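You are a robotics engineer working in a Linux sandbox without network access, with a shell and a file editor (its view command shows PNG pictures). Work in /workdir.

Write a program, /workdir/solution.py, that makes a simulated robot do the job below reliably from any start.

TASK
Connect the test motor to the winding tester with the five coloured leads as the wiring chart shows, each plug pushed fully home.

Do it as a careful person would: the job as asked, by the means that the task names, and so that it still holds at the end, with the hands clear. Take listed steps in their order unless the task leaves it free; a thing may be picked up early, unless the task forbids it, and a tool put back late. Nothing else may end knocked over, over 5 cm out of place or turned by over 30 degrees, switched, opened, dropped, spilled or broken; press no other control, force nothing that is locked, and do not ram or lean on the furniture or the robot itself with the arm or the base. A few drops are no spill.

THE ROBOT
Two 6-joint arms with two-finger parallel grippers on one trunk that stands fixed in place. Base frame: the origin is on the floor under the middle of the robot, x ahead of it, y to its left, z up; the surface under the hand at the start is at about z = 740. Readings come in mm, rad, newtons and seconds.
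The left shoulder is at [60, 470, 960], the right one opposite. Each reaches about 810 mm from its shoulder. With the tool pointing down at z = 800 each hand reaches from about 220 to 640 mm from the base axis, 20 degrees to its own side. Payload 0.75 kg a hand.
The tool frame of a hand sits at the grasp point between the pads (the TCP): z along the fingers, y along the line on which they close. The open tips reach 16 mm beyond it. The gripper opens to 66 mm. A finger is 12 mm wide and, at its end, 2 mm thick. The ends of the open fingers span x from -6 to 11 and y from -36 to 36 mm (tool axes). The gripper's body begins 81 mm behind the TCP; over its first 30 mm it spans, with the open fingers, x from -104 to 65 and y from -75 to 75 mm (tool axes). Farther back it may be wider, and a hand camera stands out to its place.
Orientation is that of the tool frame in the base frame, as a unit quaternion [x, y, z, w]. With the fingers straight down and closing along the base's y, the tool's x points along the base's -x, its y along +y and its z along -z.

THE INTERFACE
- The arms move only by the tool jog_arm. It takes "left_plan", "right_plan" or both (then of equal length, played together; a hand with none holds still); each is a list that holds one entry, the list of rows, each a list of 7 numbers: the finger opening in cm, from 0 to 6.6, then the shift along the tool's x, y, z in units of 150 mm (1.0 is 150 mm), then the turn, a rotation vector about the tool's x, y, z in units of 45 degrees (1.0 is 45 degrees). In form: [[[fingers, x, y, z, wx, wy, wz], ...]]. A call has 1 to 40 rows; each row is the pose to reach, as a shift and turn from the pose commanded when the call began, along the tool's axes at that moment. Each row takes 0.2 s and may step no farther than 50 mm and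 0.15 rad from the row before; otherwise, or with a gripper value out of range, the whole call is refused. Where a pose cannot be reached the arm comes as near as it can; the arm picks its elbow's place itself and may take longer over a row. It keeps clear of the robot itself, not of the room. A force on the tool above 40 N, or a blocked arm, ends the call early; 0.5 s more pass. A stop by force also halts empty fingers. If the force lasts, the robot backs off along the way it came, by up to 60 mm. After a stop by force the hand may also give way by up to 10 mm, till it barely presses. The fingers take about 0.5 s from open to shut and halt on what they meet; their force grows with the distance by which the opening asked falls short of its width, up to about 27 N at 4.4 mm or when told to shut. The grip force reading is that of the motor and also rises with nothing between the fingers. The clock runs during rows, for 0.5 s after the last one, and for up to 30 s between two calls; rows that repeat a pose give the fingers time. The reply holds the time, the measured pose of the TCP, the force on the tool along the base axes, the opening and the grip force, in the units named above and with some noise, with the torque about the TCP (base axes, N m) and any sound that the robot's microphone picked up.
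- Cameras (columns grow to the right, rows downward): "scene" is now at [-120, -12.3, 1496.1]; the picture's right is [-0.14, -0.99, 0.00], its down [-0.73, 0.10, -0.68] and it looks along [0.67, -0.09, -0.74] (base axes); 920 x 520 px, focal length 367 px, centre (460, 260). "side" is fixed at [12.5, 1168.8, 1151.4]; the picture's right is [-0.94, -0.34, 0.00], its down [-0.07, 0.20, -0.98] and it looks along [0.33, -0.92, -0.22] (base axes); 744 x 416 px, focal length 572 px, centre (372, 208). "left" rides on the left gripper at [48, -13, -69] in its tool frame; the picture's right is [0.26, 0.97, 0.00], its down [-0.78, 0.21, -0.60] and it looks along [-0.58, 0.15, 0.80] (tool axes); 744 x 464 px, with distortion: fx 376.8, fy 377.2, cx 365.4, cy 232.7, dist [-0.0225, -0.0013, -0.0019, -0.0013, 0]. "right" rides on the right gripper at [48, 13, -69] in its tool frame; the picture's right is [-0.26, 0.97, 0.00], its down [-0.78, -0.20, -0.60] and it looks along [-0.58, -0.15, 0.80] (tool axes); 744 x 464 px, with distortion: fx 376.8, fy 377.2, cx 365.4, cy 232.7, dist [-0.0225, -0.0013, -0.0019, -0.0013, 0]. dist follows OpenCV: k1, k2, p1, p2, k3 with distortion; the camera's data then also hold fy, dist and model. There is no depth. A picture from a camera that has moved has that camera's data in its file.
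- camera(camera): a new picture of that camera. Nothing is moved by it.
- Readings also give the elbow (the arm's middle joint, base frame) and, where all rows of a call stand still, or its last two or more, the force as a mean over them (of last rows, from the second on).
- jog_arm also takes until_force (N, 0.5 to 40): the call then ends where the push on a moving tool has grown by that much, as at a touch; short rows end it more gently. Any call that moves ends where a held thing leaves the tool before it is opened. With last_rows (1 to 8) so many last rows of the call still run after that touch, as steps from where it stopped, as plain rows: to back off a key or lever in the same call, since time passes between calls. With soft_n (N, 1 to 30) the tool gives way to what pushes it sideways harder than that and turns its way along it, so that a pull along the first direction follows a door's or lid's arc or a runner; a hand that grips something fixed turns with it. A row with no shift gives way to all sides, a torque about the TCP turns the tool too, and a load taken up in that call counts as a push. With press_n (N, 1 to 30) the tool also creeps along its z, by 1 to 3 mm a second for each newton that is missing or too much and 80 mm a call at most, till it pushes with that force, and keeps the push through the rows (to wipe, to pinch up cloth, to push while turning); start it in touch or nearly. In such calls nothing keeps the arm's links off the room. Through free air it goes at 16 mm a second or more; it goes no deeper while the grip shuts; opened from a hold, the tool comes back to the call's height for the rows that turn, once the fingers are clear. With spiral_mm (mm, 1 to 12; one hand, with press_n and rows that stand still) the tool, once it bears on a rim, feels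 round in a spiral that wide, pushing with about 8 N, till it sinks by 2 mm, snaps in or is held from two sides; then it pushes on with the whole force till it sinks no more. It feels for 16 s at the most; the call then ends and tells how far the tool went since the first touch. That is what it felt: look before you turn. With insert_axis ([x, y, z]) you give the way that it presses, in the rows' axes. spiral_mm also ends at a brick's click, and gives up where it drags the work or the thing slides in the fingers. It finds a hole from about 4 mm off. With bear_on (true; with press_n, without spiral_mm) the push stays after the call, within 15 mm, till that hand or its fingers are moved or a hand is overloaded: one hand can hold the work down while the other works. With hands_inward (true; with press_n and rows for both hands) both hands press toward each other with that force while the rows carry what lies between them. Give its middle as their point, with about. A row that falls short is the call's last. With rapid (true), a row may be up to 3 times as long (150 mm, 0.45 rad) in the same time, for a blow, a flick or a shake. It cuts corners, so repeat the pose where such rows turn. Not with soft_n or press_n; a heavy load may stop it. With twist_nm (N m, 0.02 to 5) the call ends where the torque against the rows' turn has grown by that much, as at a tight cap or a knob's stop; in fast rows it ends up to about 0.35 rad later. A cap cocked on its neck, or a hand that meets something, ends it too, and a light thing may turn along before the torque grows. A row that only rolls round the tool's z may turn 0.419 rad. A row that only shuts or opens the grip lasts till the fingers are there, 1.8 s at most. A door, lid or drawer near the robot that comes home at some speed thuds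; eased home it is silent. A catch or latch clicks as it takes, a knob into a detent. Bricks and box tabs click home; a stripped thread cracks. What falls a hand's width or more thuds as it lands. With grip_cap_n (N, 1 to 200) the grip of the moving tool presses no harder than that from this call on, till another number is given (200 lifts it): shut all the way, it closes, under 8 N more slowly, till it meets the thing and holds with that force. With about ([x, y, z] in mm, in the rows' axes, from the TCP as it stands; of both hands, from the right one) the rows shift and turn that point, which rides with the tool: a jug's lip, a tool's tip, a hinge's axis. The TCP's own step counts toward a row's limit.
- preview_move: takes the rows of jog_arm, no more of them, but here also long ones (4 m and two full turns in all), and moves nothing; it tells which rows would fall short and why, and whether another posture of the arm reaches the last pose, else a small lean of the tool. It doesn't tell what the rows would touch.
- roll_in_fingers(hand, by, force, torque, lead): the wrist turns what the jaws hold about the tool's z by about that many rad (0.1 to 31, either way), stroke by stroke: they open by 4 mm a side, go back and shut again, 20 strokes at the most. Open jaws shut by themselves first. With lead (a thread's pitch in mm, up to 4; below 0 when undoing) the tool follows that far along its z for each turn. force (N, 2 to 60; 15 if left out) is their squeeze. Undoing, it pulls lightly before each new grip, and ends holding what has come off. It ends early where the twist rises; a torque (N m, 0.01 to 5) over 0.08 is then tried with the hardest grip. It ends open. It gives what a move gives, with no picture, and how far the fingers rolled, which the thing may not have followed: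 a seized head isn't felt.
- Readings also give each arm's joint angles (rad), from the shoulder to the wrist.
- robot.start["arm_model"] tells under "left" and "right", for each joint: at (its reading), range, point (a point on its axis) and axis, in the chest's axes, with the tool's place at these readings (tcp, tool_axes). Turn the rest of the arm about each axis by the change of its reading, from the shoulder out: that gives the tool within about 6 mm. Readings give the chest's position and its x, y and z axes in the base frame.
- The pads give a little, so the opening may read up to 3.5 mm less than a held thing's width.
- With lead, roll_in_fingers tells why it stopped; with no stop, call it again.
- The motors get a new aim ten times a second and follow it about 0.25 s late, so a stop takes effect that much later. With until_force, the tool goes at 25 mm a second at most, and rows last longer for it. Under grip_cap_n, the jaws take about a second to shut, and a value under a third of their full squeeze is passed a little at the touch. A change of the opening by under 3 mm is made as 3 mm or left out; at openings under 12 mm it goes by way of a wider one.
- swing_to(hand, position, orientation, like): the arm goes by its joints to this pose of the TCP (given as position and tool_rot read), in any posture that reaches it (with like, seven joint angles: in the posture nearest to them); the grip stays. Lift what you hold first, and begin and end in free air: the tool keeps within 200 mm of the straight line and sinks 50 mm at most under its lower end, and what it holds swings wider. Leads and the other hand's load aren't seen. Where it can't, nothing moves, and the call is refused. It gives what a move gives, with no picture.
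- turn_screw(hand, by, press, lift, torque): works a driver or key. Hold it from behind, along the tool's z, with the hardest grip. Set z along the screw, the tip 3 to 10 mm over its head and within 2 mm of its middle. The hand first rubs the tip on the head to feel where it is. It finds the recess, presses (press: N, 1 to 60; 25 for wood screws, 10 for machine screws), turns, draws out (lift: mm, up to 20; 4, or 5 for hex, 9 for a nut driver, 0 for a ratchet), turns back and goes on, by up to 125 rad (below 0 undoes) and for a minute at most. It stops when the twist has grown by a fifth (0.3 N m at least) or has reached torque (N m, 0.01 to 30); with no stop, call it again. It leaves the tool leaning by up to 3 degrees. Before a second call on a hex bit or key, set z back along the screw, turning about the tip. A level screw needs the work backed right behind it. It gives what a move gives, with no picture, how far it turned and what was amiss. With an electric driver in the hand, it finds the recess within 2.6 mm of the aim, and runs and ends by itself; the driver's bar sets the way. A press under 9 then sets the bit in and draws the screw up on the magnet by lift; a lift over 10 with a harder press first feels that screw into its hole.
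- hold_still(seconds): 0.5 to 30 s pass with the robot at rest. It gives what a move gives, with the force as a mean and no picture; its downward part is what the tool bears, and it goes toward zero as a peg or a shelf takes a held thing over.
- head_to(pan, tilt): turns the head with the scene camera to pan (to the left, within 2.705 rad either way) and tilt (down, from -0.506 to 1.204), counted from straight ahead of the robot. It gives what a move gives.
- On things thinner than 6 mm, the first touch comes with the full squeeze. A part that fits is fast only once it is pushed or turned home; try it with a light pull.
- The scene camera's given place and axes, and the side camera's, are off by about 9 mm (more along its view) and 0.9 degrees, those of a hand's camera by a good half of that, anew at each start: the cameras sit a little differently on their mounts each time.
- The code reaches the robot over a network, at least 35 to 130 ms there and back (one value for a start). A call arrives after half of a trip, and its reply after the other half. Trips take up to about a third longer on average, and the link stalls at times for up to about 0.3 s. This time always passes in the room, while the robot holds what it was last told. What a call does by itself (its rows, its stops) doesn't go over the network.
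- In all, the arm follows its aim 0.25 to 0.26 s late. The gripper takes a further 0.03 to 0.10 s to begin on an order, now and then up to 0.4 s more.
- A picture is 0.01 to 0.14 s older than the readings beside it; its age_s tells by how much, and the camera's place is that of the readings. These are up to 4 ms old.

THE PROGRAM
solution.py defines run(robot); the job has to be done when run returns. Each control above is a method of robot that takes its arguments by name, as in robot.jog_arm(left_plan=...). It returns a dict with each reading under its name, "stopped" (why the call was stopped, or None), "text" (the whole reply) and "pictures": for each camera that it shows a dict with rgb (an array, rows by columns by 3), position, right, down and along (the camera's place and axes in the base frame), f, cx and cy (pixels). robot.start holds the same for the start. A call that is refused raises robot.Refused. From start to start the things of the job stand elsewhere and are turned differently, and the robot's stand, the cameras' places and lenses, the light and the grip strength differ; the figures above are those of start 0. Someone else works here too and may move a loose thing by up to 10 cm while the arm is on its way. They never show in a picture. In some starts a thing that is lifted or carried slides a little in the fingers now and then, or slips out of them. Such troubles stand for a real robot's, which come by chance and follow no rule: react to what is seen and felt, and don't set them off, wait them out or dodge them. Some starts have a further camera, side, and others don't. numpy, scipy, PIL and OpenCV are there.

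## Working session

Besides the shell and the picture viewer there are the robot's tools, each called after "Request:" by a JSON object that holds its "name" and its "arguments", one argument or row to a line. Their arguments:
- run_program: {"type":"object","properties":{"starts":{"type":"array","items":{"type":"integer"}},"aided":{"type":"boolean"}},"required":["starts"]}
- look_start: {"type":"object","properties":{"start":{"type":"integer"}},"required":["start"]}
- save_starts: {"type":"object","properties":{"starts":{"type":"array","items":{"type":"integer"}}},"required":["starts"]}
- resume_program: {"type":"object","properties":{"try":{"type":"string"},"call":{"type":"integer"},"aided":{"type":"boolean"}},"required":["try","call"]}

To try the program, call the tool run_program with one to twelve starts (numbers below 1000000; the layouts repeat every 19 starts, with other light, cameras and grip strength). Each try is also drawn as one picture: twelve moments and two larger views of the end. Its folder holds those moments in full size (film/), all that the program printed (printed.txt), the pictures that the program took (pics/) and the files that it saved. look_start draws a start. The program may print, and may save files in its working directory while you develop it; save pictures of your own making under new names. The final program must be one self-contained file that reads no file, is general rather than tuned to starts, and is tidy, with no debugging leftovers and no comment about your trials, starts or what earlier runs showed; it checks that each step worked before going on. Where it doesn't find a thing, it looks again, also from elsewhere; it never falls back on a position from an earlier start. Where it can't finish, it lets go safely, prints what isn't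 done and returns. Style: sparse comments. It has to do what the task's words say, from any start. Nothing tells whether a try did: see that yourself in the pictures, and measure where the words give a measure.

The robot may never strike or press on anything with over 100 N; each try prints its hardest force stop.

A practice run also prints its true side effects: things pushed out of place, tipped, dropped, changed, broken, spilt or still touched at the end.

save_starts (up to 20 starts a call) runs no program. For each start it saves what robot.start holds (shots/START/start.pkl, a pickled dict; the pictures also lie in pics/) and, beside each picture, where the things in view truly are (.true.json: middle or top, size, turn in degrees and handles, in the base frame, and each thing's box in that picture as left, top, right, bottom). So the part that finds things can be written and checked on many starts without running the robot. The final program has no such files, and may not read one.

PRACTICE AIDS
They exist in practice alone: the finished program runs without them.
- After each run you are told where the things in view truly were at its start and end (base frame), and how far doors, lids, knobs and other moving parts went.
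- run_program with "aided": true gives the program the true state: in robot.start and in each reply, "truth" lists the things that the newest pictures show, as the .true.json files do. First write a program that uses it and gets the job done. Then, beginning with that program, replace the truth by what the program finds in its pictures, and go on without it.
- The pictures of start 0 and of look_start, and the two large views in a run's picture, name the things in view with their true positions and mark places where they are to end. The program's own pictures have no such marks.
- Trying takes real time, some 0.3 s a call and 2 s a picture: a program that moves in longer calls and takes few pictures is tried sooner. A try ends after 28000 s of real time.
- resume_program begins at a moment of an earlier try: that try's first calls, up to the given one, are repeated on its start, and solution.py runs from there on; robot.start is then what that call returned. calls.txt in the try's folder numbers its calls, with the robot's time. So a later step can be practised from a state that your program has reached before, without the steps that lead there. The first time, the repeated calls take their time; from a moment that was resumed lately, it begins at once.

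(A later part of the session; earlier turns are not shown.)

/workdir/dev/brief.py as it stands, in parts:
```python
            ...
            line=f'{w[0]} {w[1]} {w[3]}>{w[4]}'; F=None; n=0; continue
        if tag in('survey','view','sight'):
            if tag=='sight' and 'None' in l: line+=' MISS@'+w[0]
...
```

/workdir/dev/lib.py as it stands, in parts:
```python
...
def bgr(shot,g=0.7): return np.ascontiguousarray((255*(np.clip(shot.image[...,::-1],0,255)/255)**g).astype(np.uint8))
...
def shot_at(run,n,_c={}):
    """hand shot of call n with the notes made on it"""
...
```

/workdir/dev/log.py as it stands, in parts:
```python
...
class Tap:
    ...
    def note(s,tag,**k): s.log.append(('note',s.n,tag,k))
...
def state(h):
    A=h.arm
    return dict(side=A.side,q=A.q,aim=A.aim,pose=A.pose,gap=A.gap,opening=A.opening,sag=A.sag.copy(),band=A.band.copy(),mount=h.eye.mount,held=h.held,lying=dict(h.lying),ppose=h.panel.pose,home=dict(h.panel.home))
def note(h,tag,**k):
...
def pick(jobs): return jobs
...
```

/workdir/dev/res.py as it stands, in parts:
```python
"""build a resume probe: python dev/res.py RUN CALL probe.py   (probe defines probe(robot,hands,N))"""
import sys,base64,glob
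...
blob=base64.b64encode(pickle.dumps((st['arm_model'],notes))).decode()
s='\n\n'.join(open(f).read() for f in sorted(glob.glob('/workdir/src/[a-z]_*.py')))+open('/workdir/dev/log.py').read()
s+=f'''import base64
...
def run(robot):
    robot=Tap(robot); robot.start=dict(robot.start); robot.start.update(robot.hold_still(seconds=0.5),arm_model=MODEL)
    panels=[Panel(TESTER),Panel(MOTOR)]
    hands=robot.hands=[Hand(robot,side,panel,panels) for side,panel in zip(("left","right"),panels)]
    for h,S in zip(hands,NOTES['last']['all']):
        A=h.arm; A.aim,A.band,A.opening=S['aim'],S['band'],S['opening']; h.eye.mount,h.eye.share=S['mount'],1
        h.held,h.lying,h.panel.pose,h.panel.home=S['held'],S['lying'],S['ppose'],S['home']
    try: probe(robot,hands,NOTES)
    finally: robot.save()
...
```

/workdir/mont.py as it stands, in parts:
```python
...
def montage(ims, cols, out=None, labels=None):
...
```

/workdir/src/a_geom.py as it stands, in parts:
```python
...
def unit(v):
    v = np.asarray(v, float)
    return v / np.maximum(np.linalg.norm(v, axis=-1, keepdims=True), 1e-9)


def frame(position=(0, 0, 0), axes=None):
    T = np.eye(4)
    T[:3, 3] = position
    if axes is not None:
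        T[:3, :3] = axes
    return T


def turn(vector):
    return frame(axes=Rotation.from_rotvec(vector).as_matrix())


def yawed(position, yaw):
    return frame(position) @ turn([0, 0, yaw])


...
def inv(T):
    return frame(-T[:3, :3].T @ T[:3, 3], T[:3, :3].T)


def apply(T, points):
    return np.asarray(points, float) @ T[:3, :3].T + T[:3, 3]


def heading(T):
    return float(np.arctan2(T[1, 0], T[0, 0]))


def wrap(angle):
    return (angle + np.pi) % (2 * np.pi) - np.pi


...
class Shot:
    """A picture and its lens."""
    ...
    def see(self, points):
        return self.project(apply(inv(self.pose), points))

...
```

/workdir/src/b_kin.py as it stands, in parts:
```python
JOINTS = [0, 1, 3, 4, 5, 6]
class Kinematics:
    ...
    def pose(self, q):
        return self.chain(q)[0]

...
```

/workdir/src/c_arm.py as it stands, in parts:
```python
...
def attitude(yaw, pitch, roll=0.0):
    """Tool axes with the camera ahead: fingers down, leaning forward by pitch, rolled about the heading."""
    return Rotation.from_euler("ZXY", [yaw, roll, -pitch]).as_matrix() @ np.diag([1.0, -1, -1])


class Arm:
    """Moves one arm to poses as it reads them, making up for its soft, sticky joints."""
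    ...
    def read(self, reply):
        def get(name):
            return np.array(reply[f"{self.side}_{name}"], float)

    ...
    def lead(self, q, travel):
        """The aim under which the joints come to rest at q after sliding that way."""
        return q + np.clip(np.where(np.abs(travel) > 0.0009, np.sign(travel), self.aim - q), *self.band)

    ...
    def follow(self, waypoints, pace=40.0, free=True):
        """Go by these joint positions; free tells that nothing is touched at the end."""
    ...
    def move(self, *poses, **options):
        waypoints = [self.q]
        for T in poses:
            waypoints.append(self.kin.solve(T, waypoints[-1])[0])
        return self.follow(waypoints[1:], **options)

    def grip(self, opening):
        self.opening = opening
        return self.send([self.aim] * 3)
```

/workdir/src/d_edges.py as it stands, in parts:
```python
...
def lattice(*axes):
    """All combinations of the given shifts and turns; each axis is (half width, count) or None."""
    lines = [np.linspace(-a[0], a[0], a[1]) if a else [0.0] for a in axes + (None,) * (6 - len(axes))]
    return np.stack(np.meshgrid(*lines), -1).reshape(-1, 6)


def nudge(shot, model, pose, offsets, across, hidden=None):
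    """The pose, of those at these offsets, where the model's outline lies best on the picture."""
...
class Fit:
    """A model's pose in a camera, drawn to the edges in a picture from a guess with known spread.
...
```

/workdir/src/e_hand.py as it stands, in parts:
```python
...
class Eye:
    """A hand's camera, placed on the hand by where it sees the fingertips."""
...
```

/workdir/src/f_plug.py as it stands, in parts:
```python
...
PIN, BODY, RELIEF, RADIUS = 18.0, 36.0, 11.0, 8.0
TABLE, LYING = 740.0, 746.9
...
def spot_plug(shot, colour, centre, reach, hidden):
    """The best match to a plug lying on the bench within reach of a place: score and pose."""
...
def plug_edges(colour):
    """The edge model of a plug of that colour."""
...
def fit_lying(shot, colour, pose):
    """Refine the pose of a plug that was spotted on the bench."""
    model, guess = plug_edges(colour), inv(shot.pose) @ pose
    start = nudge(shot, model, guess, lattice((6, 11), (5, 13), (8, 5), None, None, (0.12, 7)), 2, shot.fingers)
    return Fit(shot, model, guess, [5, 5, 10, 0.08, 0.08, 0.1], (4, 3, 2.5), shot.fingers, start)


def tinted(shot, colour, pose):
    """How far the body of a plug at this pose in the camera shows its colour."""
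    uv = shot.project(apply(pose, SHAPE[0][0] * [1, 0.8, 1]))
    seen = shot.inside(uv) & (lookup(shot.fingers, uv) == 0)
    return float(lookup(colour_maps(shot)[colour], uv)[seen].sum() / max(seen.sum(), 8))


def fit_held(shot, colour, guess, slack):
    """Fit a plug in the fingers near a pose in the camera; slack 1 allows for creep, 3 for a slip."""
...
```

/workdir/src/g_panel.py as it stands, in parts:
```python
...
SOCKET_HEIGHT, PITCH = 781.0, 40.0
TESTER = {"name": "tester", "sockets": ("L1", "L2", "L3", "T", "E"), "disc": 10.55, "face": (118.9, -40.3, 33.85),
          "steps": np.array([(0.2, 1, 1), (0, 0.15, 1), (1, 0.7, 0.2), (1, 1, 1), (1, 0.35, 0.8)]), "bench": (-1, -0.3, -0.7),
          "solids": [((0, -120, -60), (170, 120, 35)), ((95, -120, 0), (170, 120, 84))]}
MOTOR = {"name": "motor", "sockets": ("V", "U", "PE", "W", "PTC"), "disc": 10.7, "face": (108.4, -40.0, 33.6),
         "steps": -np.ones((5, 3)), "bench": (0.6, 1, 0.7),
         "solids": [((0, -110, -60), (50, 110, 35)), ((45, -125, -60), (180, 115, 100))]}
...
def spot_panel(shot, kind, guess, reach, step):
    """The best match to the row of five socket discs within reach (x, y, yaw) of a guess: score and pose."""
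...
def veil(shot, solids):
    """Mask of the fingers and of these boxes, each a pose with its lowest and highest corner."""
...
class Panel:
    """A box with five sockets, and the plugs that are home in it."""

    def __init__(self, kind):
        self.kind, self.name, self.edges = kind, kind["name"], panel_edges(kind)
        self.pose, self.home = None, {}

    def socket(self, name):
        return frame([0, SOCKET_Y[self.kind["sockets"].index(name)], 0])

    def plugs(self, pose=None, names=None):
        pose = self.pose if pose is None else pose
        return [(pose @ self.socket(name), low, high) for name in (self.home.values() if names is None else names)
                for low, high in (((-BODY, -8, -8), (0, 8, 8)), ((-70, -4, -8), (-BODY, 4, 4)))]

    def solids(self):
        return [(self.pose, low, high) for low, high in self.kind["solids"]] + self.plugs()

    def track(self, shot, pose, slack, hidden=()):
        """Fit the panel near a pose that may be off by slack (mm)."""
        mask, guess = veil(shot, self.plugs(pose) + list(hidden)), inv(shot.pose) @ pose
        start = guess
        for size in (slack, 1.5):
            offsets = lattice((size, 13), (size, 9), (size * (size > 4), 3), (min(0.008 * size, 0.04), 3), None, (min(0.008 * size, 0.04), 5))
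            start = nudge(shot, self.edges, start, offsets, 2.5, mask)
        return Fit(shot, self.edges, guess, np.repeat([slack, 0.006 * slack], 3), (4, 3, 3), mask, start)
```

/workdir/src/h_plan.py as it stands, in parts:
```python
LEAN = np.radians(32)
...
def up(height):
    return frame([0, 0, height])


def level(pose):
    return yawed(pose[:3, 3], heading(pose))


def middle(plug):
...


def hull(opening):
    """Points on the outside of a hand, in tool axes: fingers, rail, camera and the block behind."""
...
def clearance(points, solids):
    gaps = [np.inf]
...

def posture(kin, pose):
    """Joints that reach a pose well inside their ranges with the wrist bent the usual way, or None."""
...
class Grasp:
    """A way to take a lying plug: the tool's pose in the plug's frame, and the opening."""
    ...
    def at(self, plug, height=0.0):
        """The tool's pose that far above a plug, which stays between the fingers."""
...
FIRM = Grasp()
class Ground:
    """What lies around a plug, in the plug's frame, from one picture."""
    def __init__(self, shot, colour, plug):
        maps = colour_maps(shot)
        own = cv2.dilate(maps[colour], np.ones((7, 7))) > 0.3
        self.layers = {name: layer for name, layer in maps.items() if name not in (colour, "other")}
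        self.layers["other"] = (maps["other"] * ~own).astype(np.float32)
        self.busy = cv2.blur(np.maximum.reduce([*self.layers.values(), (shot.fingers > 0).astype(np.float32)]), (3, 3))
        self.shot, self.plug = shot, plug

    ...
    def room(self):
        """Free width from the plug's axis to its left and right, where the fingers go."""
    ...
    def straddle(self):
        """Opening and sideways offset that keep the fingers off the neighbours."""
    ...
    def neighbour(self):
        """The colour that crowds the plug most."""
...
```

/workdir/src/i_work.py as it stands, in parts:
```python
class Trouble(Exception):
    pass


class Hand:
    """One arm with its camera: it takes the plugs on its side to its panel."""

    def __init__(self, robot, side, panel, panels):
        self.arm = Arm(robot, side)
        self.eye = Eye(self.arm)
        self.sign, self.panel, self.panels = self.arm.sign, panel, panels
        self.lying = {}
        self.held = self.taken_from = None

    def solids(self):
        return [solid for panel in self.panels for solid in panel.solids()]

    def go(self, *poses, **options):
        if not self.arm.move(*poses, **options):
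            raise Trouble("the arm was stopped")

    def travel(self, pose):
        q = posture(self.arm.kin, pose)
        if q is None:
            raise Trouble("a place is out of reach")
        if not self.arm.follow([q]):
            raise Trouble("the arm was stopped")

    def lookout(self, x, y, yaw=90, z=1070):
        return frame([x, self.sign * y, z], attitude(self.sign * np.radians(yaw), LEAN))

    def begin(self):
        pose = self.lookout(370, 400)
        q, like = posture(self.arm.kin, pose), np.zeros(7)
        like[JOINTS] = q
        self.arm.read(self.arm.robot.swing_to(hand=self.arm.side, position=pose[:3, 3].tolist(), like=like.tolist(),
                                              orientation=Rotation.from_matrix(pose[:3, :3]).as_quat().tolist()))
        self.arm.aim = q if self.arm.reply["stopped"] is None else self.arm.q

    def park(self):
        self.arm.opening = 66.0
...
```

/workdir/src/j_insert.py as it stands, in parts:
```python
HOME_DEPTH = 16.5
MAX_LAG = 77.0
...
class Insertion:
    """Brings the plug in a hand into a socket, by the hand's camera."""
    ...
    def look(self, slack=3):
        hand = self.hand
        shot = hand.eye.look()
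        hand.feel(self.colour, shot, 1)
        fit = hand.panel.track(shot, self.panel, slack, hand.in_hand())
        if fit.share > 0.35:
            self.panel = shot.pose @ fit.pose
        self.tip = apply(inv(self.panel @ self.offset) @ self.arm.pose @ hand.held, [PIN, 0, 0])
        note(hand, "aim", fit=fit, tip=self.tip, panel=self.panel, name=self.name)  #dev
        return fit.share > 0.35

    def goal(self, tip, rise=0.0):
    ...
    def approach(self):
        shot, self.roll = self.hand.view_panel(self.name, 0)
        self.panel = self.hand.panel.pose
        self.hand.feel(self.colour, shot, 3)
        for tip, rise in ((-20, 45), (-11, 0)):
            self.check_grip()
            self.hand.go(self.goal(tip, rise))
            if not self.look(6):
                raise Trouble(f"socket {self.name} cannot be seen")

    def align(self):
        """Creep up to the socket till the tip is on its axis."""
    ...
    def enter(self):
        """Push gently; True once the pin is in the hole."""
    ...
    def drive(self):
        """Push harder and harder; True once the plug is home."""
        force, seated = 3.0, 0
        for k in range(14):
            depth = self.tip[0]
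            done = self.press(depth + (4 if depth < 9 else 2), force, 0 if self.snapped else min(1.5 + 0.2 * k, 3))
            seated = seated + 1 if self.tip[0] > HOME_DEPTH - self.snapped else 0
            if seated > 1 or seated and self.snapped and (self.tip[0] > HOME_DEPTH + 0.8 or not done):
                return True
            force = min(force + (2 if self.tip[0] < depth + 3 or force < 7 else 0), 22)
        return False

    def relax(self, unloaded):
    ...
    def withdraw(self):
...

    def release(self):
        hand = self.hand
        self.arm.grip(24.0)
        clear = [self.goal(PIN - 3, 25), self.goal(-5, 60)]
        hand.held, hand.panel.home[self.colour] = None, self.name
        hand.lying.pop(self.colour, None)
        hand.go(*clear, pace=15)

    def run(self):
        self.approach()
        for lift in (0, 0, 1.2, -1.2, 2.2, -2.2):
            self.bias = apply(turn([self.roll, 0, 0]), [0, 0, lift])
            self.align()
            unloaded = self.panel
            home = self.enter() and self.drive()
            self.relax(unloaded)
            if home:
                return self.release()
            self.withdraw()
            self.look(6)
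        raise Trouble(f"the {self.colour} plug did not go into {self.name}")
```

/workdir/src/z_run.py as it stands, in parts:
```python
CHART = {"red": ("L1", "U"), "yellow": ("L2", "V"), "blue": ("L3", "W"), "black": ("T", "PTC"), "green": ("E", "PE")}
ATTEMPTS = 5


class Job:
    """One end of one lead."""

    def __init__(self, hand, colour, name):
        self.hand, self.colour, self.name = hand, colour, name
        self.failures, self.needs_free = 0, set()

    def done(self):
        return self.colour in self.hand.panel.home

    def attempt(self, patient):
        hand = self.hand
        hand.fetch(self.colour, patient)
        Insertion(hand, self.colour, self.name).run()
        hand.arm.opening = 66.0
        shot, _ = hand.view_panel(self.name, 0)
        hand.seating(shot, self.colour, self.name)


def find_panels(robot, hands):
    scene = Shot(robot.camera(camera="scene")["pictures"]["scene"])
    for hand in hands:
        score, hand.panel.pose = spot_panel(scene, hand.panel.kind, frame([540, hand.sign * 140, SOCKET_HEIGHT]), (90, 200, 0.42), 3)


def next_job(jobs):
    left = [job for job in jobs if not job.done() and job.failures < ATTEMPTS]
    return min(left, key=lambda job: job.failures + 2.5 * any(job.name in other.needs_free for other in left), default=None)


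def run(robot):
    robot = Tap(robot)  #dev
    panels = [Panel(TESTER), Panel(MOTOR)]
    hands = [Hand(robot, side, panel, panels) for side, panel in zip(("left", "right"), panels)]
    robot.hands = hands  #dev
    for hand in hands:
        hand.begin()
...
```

View /workdir/view/a.png

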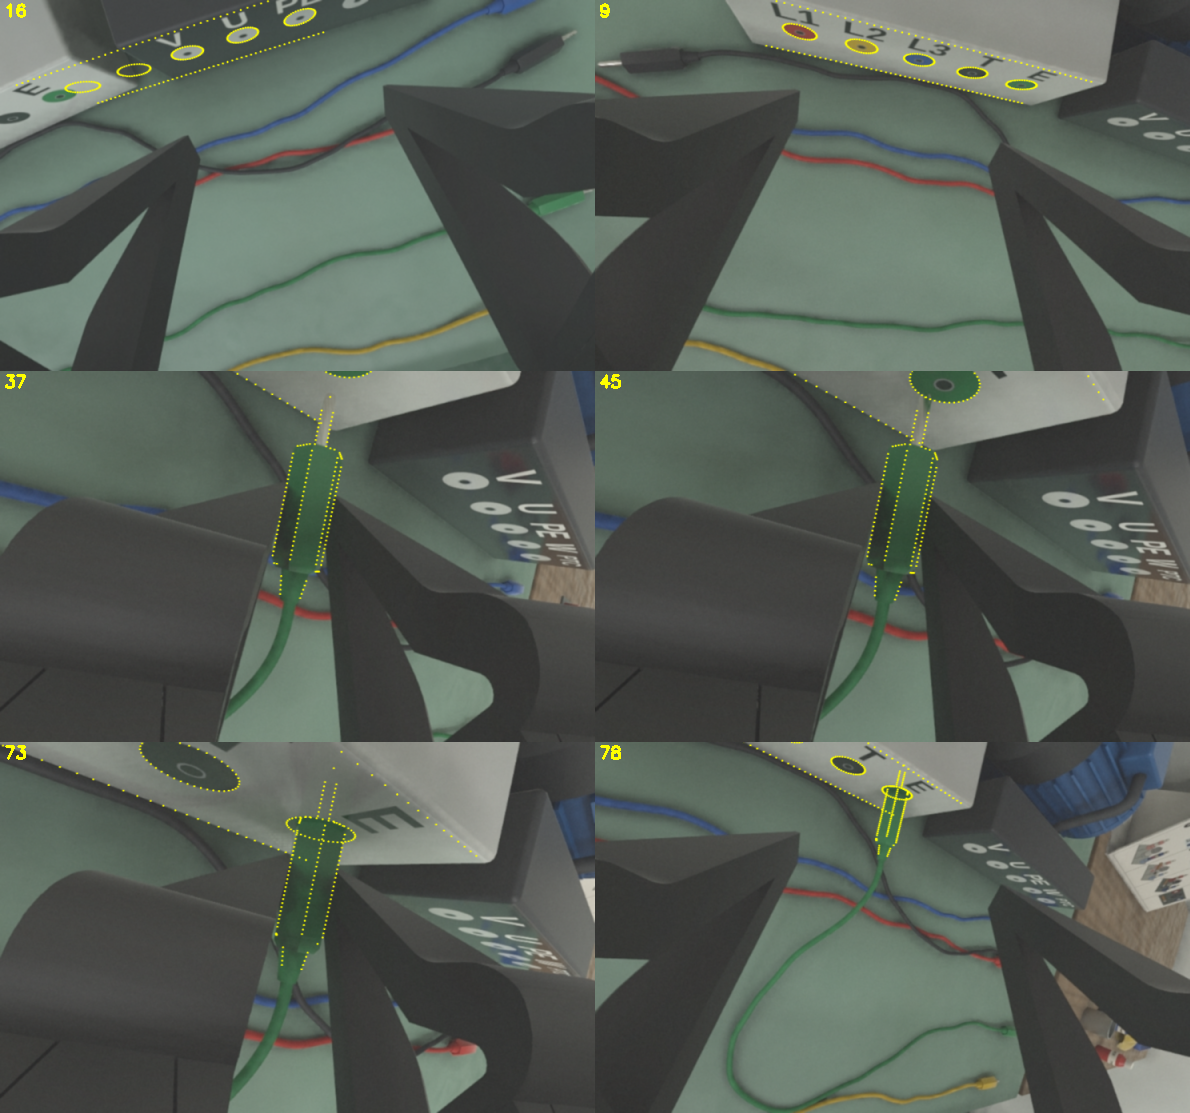

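```bash
cd /workdir/dev && cat > gr.py <<'EOF'
"""python gr.py RUN n n .. : picture and clutter around the sighted plug"""
from lib import *
ims=[];lab=[]
for a in sys.argv[2:]:
    r,n=a.split(':') if ':' in a else (sys.argv[1],a)
    sh,N=shot_at(r,int(n)); v=N['sight']; plug=v['lying'].get(v['colour'],v['plug'])
    if v['fit']: plug=level(sh.pose@v['fit']['pose'])
    G=Ground(sh,v['colour'],plug); c=sh.see(middle(plug)); print(a,G.room(),G.neighbour())
    im=bgr(sh,.8); m=np.dstack([G.layers['other'],G.busy,G.layers.get('black',G.busy*0)])
    x=int(np.clip(c[0]-130,0,sh.width-260)); y=int(np.clip(c[1]-100,0,sh.height-200))
    for q in (im,(m*255).astype(np.uint8)): ims.append(cv2.resize(q[y:y+200,x:x+260],None,fx=1.2,fy=1.2)); lab.append(a[-12:])
montage(ims,4,'/workdir/view/a.png',lab)
EOF
python gr.py 022_start16 19 35 52 166
```

```text
19 [np.float64(9.5), np.float64(22.0)] black
35 [np.float64(9.5), np.float64(22.0)] black
52 [np.float64(9.5), np.float64(22.0)] black
166 [np.float64(22.0), np.float64(22.0)] black
```

View /workdir/view/a.png

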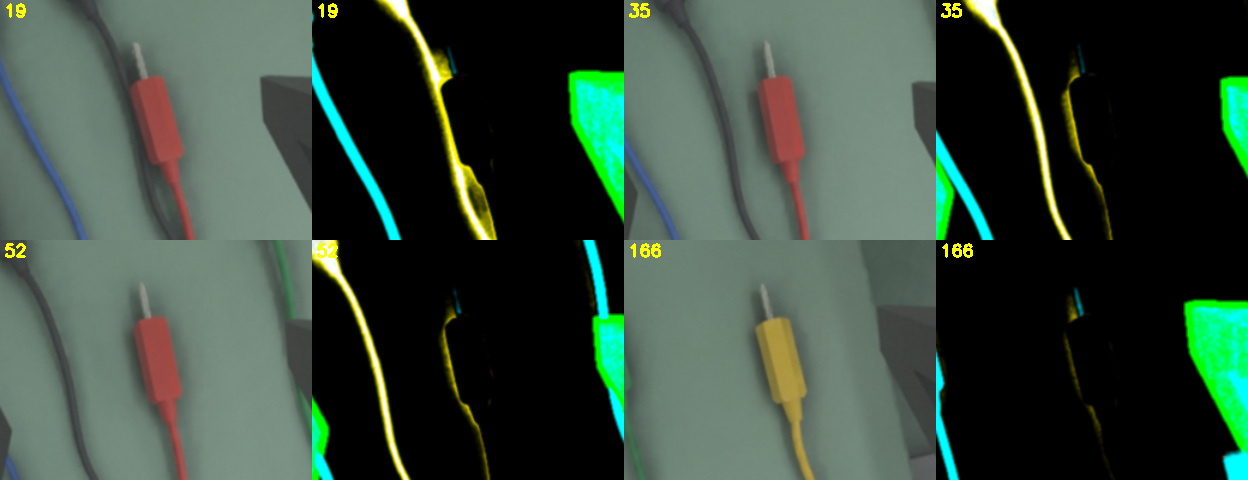

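```bash
cd /workdir && python - <<'EOF'
s=open('src/h_plan.py').read()
s=s.replace('''        own = cv2.dilate(maps[colour], np.ones((7, 7))) > 0.3
        self.layers = {name: layer for name, layer in maps.items() if name not in (colour, "other")}
        self.layers["other"] = (maps["other"] * ~own).astype(np.float32)
''','''        self.layers = {name: layer for name, layer in maps.items() if name != colour}
        for name, shadow in (("other", 7), ("black", 13)):
            if name != colour:
                own = cv2.dilate(maps[colour], cv2.getStructuringElement(cv2.MORPH_ELLIPSE, (shadow, shadow))) > 0.3
                self.layers[name] = (maps[name] * ~own).astype(np.float32)
''')
open('src/h_plan.py','w').write(s)

s=open('src/g_panel.py').read()
s=s.replace('"disc": 10.55,','"disc": 10.55, "seat": 1.5,').replace('"disc": 10.7,','"disc": 10.7, "seat": -0.4,')
s=s.replace('''    """A box with five sockets, and the plugs that are home in it."""''','''    """A box with five sockets, and the plugs that are in it."""''')
s=s.replace('self.pose, self.home = None, {}','self.pose, self.plugged = None, {}').replace('self.home.values()','self.plugged.values()')
open('src/g_panel.py','w').write(s)

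open('src/i_work.py','w').write('''class Trouble(Exception):
    pass


class Hand:
    """One arm with its camera: it takes the plugs on its side to its panel."""

    def __init__(self, robot, side, panel, panels):
        self.arm = Arm(robot, side)
        self.eye = Eye(self.arm)
        self.sign, self.panel, self.panels = self.arm.sign, panel, panels
        self.lying, self.mistaken = {}, []
        self.held = self.taken_from = None

    def solids(self):
        return [solid for panel in self.panels if panel.pose is not None for solid in panel.solids()]

    def go(self, *poses, **options):
        if not self.arm.move(*poses, **options):
            raise Trouble("the arm was stopped")

    def travel(self, *choices):
        """Go to the first of these poses that is within reach."""
        q = next((q for q in (posture(self.arm.kin, pose) for pose in choices) if q is not None), None)
        if q is None:
            raise Trouble("a place is out of reach")
        if not self.arm.follow([q]):
            raise Trouble("the arm was stopped")

    def lookout(self, x, y, yaw=90, z=1070):
        return frame([x, self.sign * y, z], attitude(self.sign * np.radians(yaw), LEAN))

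    def begin(self):
        pose = self.lookout(370, 400)
        q, like = posture(self.arm.kin, pose), np.zeros(7)
        like[JOINTS] = q
        self.arm.read(self.arm.robot.swing_to(hand=self.arm.side, position=pose[:3, 3].tolist(), like=like.tolist(),
                                              orientation=Rotation.from_matrix(pose[:3, :3]).as_quat().tolist()))
        self.arm.aim = q if self.arm.reply["stopped"] is None else self.arm.q

    def park(self):
        self.arm.opening = 66.0
        self.travel(self.lookout(370, 400))

    def rise(self):
        self.go(up(max(0, 880 - self.arm.pose[2, 3])) @ self.arm.pose, pace=25)

    def survey(self, wanted):
        """Look over the bench from one place after another, till these plugs have been seen."""
        scores = {}
        self.arm.opening = 66.0
        for count, (x, y, yaw) in enumerate([(370, 400, 90), (370, 270, 90), (430, 330, 60), (330, 130, 60), (400, 40, 30), (300, 330, 110)]):
            self.travel(*(self.lookout(x, y, yaw - less) for less in (0, 20, 40)))
            shot = self.eye.look()
            for colour in wanted:
                mask = veil(shot, self.solids() + [(pose, (-50, -12, -8), (5, 12, 8)) for name, pose in self.mistaken if name == colour])
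                score, pose = spot_plug(shot, colour, np.array([380, self.sign * (y + 30), LYING]), 230, mask)
                note(self, "survey", colour=colour, score=score, plug=pose)  #dev
                if score > scores.get(colour, 0.5):
                    scores[colour], self.lying[colour] = score, pose
            if count and all(scores.get(colour, 0) > 0.7 for colour in wanted):
                break

    def sight(self, colour, plug, reach):
        """Find a lying plug near where it was; gives the picture, or None."""
        shot = self.eye.look()
        score, pose = spot_plug(shot, colour, middle(plug), reach, veil(shot, self.solids()))
        fits = [fit_lying(shot, colour, start) for start in [pose] * (score > 0.35) + [plug] * (reach < 50)]
        fit = max((f for f in fits if tinted(shot, colour, f.pose) > 0.45), key=lambda f: f.count, default=None)
        note(self, "sight", colour=colour, score=score, plug=plug, fit=fit)  #dev
        if fit is None or fit.share < 0.3:
            del self.lying[colour]
            return None
        self.lying[colour] = level(shot.pose @ fit.pose)
        return shot

    def inspect(self, colour):
        """Hover over a plug and see how it lies."""
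        for _ in range(5):
            if colour not in self.lying:
                self.survey([colour])
            if colour not in self.lying:
                break
            plug = self.lying[colour]
            yaw = np.clip(self.sign * heading(plug) if abs(wrap(heading(plug) - self.sign)) < 1.6 else 1.2, 0.3, 1.9)
            self.arm.opening = 66.0
            self.travel(*(yawed([*middle(plug)[:2], LYING + 125], self.sign * (yaw + change)) @ frame([-28, 0, 0], attitude(0, LEAN))
                          for change in (0, -0.25, 0.25, -0.5, 0.5, -0.8, -1.2, -1.6)))
            shot = self.sight(colour, plug, 130)
            if shot is None:
                self.mistaken = self.mistaken[-2:] + [(colour, plug)]
            elif np.linalg.norm(middle(self.lying[colour]) - middle(plug)) < 25:
                return self.lying[colour], Ground(shot, colour, self.lying[colour])
        self.mistaken = []
        raise Trouble(f"the {colour} plug cannot be found")

    def can_take(self, plug, grasp, margin):
        points = apply(plug, grasp.points)
        return (clearance(points, self.solids()) > margin
                and all(posture(self.arm.kin, grasp.at(plug, z)) is not None for z in (0, 110)))

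    def plan_shift(self, plug, ground):
        """An upright grasp and a place nearby from which the plug can then be taken firmly."""
        opening, offset = ground.straddle()
        lift = 4.0 if min(ground.room()) < 13 else 0.5
        grasps = [Grasp(min(opening, 24), offset * (roll == 0), np.radians(lean), np.radians(roll), yaw, lift * (roll == 0))
                  for yaw in (0, np.pi) for roll in (0, 14, -14, 27, -27) for lean in (8, 0, -12)]
        places = ground.places(self.sign)[:400]
        for margin in (12, 5, 1):
            grasps_here = [grasp for grasp in grasps if self.can_take(plug, grasp, margin)]
            for place in places if grasps_here else []:
                if self.can_take(place, FIRM, 12):
                    for grasp in grasps_here:
                        if self.can_take(place, grasp, margin):
                            return grasp, place
        raise Trouble("there is no room to take a plug")

    def take(self, colour, grasp):
        arm = self.arm
        arm.opening = 50.0
        self.travel(grasp.at(self.lying[colour], 110))
        for height, opening in ((36, 50.0), (18, 36.0)):
            arm.opening = opening
            self.go(grasp.at(self.lying[colour], height))
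            if self.sight(colour, self.lying[colour], 30) is None:
                raise Trouble(f"the {colour} plug is not where it was")
        plug = self.lying[colour]
        arm.grip(grasp.opening)
        for height in (2.0, -0.3, -0.8):
            self.go(grasp.at(plug, height), pace=10, free=height > 0)
            miss = apply(inv(plug), arm.pose[:3, 3]) - grasp.pose[:3, 3]
            note(self, "down", miss=miss)  #dev
            if miss[2] < 0.8 or arm.force[2] > 7:
                break
        if miss[2] > 5 or abs(miss[1]) > 5:
            raise Trouble(f"something kept the fingers from the {colour} plug")
        arm.grip(0.0)
        self.taken_from = plug, grasp
        self.held = inv(arm.pose) @ plug
        self.held[1, 3] -= apply(self.held, [-16, 0, 0])[1]
        self.go(grasp.at(plug, 25), pace=12)
        if not self.feel(colour, self.eye.look(), 3) or arm.gap > 16.5:
            raise Trouble(f"the {colour} plug sits badly in the fingers")

    def feel(self, colour, shot, slack):
        """Check that the plug is still in the fingers, and see how it sits there."""
        if self.arm.gap < 9:
            note(self, "lost", colour=colour)  #dev
            self.lying.pop(colour, None)
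            raise Trouble(f"the {colour} plug is not in the fingers")
        guess = inv(self.eye.mount) @ self.held
        fit = fit_held(shot, colour, guess, slack)
        if fit.share < 0.6 and slack < 3:
            fit = max(fit, fit_held(shot, colour, guess, 3), key=lambda f: f.share)
        note(self, "feel", colour=colour, fit=fit, guess=guess)  #dev
        if fit.share > 0.3:
            self.held = self.eye.mount @ fit.pose
        return fit.share > 0.3

    def lay(self, colour, place, grasp):
        self.go(grasp.at(place, 25))
        self.go(grasp.at(place, 1), pace=12, free=False)
        self.arm.grip(grasp.opening)
        self.held, self.lying[colour] = None, place
        self.go(grasp.at(place, 30), grasp.at(place, 110), pace=25)

    def put_back(self, colour):
        """Lay whatever the fingers hold where it came from, and lift the hand."""
        if self.arm.opening == 0 and self.arm.gap > 1.5:
            plug, grasp = self.taken_from
            if np.linalg.norm(self.arm.pose[:3, 3] - grasp.at(plug, 25)[:3, 3]) > 40:
                self.rise()
                self.travel(grasp.at(plug, 120), grasp.at(plug, 100))
            self.lay(colour, plug, grasp)
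        self.held = None
        self.arm.grip(max(self.arm.opening, 24))
        self.rise()

    def fetch(self, colour, patient):
        """Take a plug firmly; one that lies awkwardly is first laid in a better place."""
        for shifts in range(4):
            plug, ground = self.inspect(colour)
            grasp, crowded = Grasp(*ground.straddle()), min(ground.room()) < 13
            note(self, "ground", room=ground.room(), gap_to=clearance(apply(plug, grasp.points), self.solids()))  #dev
            if patient and crowded and ground.neighbour() not in self.panel.plugged:
                raise Trouble(f"the {ground.neighbour()} lead is in the way of the {colour} plug")
            if (shifts > 1 or not crowded) and self.can_take(plug, grasp, 6):
                self.take(colour, grasp)
                return self.go(grasp.at(self.taken_from[0] @ frame([-25, 0, 0]), 135))
            grasp, place = self.plan_shift(plug, ground)
            note(self, "shift", plug=plug, place=place, grasp=grasp.pose)  #dev
            self.take(colour, grasp)
            self.lay(colour, place, grasp)
        raise Trouble(f"the {colour} plug could not be laid clear")

    def aimed(self, socket, roll, tip, rise=0.0):
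        """The tool pose that holds the plug on a socket's axis with its tip that deep."""
        held = FIRM.pose @ (inv(FIRM.pose) if self.held is None else self.held)
        x = held[:3, 0]
        y = unit(np.cross([0, 0, 1], x))
        return socket @ turn([roll, 0, 0]) @ frame([tip - PIN, 0, rise]) @ inv(frame(held[:3, 3], np.c_[x, y, np.cross(x, y)])) @ FIRM.pose

    def choose_roll(self, name):
        """The roll about a socket's axis that suits the arm best."""
        socket, options = self.panel.pose @ self.panel.socket(name), []
        for roll in self.sign * np.radians(np.arange(-45, 31, 5)):
            pose = self.aimed(socket, roll, PIN)
            q = posture(self.arm.kin, pose)
            if q is not None and posture(self.arm.kin, self.aimed(socket, roll, -35, 120)) is not None:
                near = clearance(apply(pose, hull(24)), self.panel.plugs(names=set(self.panel.plugged.values()) - {name}))
                options.append(((roll / 0.5) ** 2 + 7 * max(0, 0.5 - q[4]) + 14 * max(0, q[1] - 1.05) + max(0, 3 - near), roll))
        if not options:
            raise Trouble(f"socket {name} is out of reach")
        return min(options)[1]

    def needs_free(self, name):
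        """The sockets whose plugs would be in the fingers' way at this one."""
        points = apply(self.aimed(self.panel.pose @ self.panel.socket(name), self.choose_roll(name), PIN), hull(24))
        return {other for other in self.panel.kind["sockets"] if other != name and clearance(points, self.panel.plugs(names=[other])) < 3}

    def view_panel(self, name=None):
        """Look down on the panel from above a socket, and find it anew; gives the picture and the roll."""
        panel = self.panel
        name = name or panel.kind["sockets"][2]
        roll = self.choose_roll(name)
        above = self.aimed(panel.pose @ panel.socket(name), roll, -35, 120)
        self.travel(*(above @ turn([0, tilt, 0]) for tilt in (0.26, 0.18, 0.1, 0)))
        shot = self.eye.look()
        fit = panel.track(shot, panel.pose, 7, self.in_hand()) if panel.known else None
        if fit is None or fit.share < 0.55:
            score, pose = spot_panel(shot, panel.kind, panel.pose, (45, 45, 0.12), 1.0)
            fit = panel.track(shot, pose, 7, self.in_hand()) if score > 0.4 else None
        note(self, "view", fit=fit, roll=roll, panel=panel.pose)  #dev
        panel.known = fit is not None and fit.share > (0.45 if panel.known else 0.6)
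        if not panel.known:
            raise Trouble(f"the {panel.name} is not where it was")
        panel.pose = shot.pose @ fit.pose
        return shot, roll

    def seating(self, shot, colour, name):
        """How far a plug stands out of its socket (mm), or None where it is not there."""
        model, guess = plug_edges(colour), inv(shot.pose) @ self.panel.pose @ self.panel.socket(name)
        start = nudge(shot, model, guess @ frame([-7, 0, 0]), lattice((10, 41), (1, 3), None, (0.26, 2)), 1.5, shot.fingers)
        fit = Fit(shot, model, start, [2, 1, 0.7, 0.3, 0.02, 0.02], (3, 2.5), shot.fingers)
        out = self.panel.kind["seat"] - (inv(guess) @ fit.pose)[0, 3]
        note(self, "check", colour=colour, fit=fit, out=out, tint=tinted(shot, colour, fit.pose))  #dev
        return out if fit.share > 0.3 and tinted(shot, colour, fit.pose) > 0.4 else None

    def in_hand(self):
        if self.held is None:
            return []
        plug = self.arm.pose @ self.held
        return [(plug, (-BODY, -8, -8), (0.5, 8, 8)), (plug, (0, -2.6, -2.6), (PIN + 0.5, 2.6, 2.6))]
''')
s=open('src/g_panel.py').read()
s=s.replace('self.pose, self.plugged = None, {}','self.pose, self.known, self.plugged = None, False, {}')
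open('src/g_panel.py','w').write(s)

s=open('src/j_insert.py').read()
s=s.replace('''        hand.feel(self.colour, shot, 1)
        fit''','''        if not hand.feel(self.colour, shot, 1) and self.tip[0] < -3:
            raise Trouble(f"the {self.colour} plug sits badly in the fingers")
        fit''')
s=s.replace("self.hand.view_panel(self.name, 0)","self.hand.view_panel(self.name)")
s=s.replace('''            seated = seated + 1 if self.tip[0] > HOME_DEPTH - self.snapped else 0
            if seated > 1 or seated and self.snapped and (self.tip[0] > HOME_DEPTH + 0.8 or not done):
''','''            out = PIN + self.hand.panel.kind["seat"] - self.tip[0]
            seated = seated + 1 if out < SEATED + self.snapped else 0
            if seated > 1 or seated and self.snapped and (out < 0.7 or not done):
''').replace("HOME_DEPTH = 16.5","SEATED = 1.7")
s=s[:s.index('    def release(self):')]+'''    def release(self):
        hand = self.hand
        self.arm.grip(24.0)
        clear = [self.goal(self.tip[0] - 3, 25), self.goal(self.tip[0] - 23, 60)]
        hand.held, hand.panel.plugged[self.colour] = None, self.name
        hand.lying.pop(self.colour, None)
        hand.go(*clear, pace=15)

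    def seat(self):
        """Push the plug home and let go of it, or else draw it back; True if it is left in the socket."""
        unloaded = self.panel
        try:
            stays = self.enter() and self.drive() or self.snapped
            self.relax(unloaded)
            if not stays:
                self.withdraw()
                return False
        except Trouble:
            if self.tip[0] < 3:
                raise
            self.relax(unloaded)
        self.release()
        return True

    def insert(self):
        self.approach()
        for lift in (0, 0, 1.2, -1.2, 2.2, -2.2):
            self.bias = apply(turn([self.roll, 0, 0]), [0, 0, lift])
            self.align()
            if self.seat():
                return
            self.look(6)
        raise Trouble(f"the {self.colour} plug did not go into {self.name}")

    def push_again(self, out):
        """Take hold of a plug that stands that far out of its socket, and push it home."""
        hand = self.hand
        self.roll, self.panel, self.tip[0] = hand.choose_roll(self.name), hand.panel.pose, PIN - out
        self.arm.opening = 32.0
        for rise in (60, 25, 8, 0):
            hand.go(self.goal(self.tip[0], rise), pace=20)
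            shot = hand.eye.look()
            fit = hand.panel.track(shot, self.panel, 6)
            if fit.share > 0.35:
                self.panel = shot.pose @ fit.pose
        self.arm.grip(0.0)
        hand.held = inv(self.arm.pose) @ self.panel @ self.offset @ turn([self.roll, 0, 0]) @ frame([-out, 0, 0])
        unloaded = self.panel
        try:
            hand.feel(self.colour, hand.eye.look(), 3)
            self.drive()
        finally:
            self.relax(unloaded)
            self.release()
'''
open('src/j_insert.py','w').write(s)

open('src/z_run.py','w').write('''CHART = {"red": ("L1", "U"), "yellow": ("L2", "V"), "blue": ("L3", "W"), "black": ("T", "PTC"), "green": ("E", "PE")}
ATTEMPTS = 6


class Job:
    """One end of one lead."""

    def __init__(self, hand, colour, name):
        self.hand, self.colour, self.name = hand, colour, name
        self.done, self.failures, self.needs_free = False, 0, hand.needs_free(name)

    def check(self, shot=None):
        """See whether the plug is home; gives how far it stands out, or None."""
        hand, out = self.hand, None
        hand.arm.opening = 66.0
        for name in (self.name, None):
            out = hand.seating(shot or hand.view_panel(name)[0], self.colour, self.name)
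            self.done, shot = out is not None and out < 2.3, None
            if self.done:
                break
        if out is None:
            del hand.panel.plugged[self.colour]
        return out

    def attempt(self):
        hand, insertion = self.hand, Insertion(self.hand, self.colour, self.name)
        if self.colour not in hand.panel.plugged:
            hand.fetch(self.colour, patient=self.failures == 0)
            insertion.insert()
        elif (out := self.check()) is not None and not self.done:
            insertion.push_again(out)
        if self.colour in hand.panel.plugged and not self.done:
            self.check()
        if not self.done:
            raise Trouble(f"the {self.colour} plug is not home")


def find_panel(robot, hand):
    """Spot a hand's panel with the head's camera, and make sure of it from close by."""
    panel = hand.panel
    for pan in (None, 0.0, 0.3, -0.3):
        if pan is not None:
            robot.head_to(pan=pan, tilt=0.8)
        scene = Shot(robot.camera(camera="scene")["pictures"]["scene"])
        score, pose = spot_panel(scene, panel.kind, frame([540, hand.sign * 140, SOCKET_HEIGHT]), (110, 220, 0.42), 3)
        note(hand, "scene", score=score, plug=pose)  #dev
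        if score > 0.15:
            panel.pose = pose
            try:
                hand.view_panel()
            except Trouble as trouble:
                print(trouble)
            hand.park()
        if panel.known:
            return
    raise Trouble(f"the {panel.name} cannot be found")


def next_job(jobs):
    left = [job for job in jobs if not job.done and job.failures < ATTEMPTS]
    return min(left, key=lambda job: job.failures + 2.5 * any(job.name in other.needs_free for other in left), default=None)


def work(robot, hands, jobs):
    while job := next_job(jobs):
        hand = job.hand
        note(hand, "job", colour=job.colour, name=job.name, needs=job.needs_free)  #dev
        if not hand.panel.known:
            find_panel(robot, hand)
        try:
            job.attempt()
        except (Trouble, robot.Refused) as trouble:
            print(f"{job.name}: {trouble}")
            note(hand, "trouble", why=str(trouble))  #dev
            job.failures += 1
            hand.put_back(job.colour)
        hand.park()
        if next_job(jobs) is None:
            for hand in hands:
                shot, _ = hand.view_panel()
                for job in jobs:
                    if job.hand is hand and job.done:
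                        job.check(shot)
                        job.failures += not job.done
                hand.park()


def run(robot):
    robot = Tap(robot)  #dev
    panels = [Panel(TESTER), Panel(MOTOR)]
    hands = [Hand(robot, side, panel, panels) for side, panel in zip(("left", "right"), panels)]
    robot.hands = hands  #dev
    for hand in hands:
        hand.begin()
        hand.eye.look()
    for hand in hands:
        find_panel(robot, hand)
    for hand in hands:
        hand.survey(list(CHART))
        hand.park()
    order = sorted(CHART, key=lambda c: -sum(h.lying[c][0, 3] if c in h.lying else 0 for h in hands))
    jobs = [Job(hand, colour, name) for colour in order for hand, name in zip(hands, CHART[colour])]
    jobs = pick(jobs)  #dev
    work(robot, hands, jobs)
    print("not done:", [job.name for job in jobs if not job.done])
''')
for f in ('dev/log.py','dev/res.py'):
    s=open(f).read().replace('h.panel.home','h.panel.plugged'); open(f,'w').write(s)
s=open('dev/res.py').read().replace("h.eye.mount,h.eye.share=S['mount'],1","h.eye.mount,h.eye.share=S['mount'],1; h.panel.known=True"); open('dev/res.py','w').write(s)
s=open('dev/brief.py').read().replace("if tag in('survey','view','sight'):","if tag in('survey','view','sight','scene'):"); open('dev/brief.py','w').write(s)
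EOF
python build.py dev
```

```text
(no output)
```

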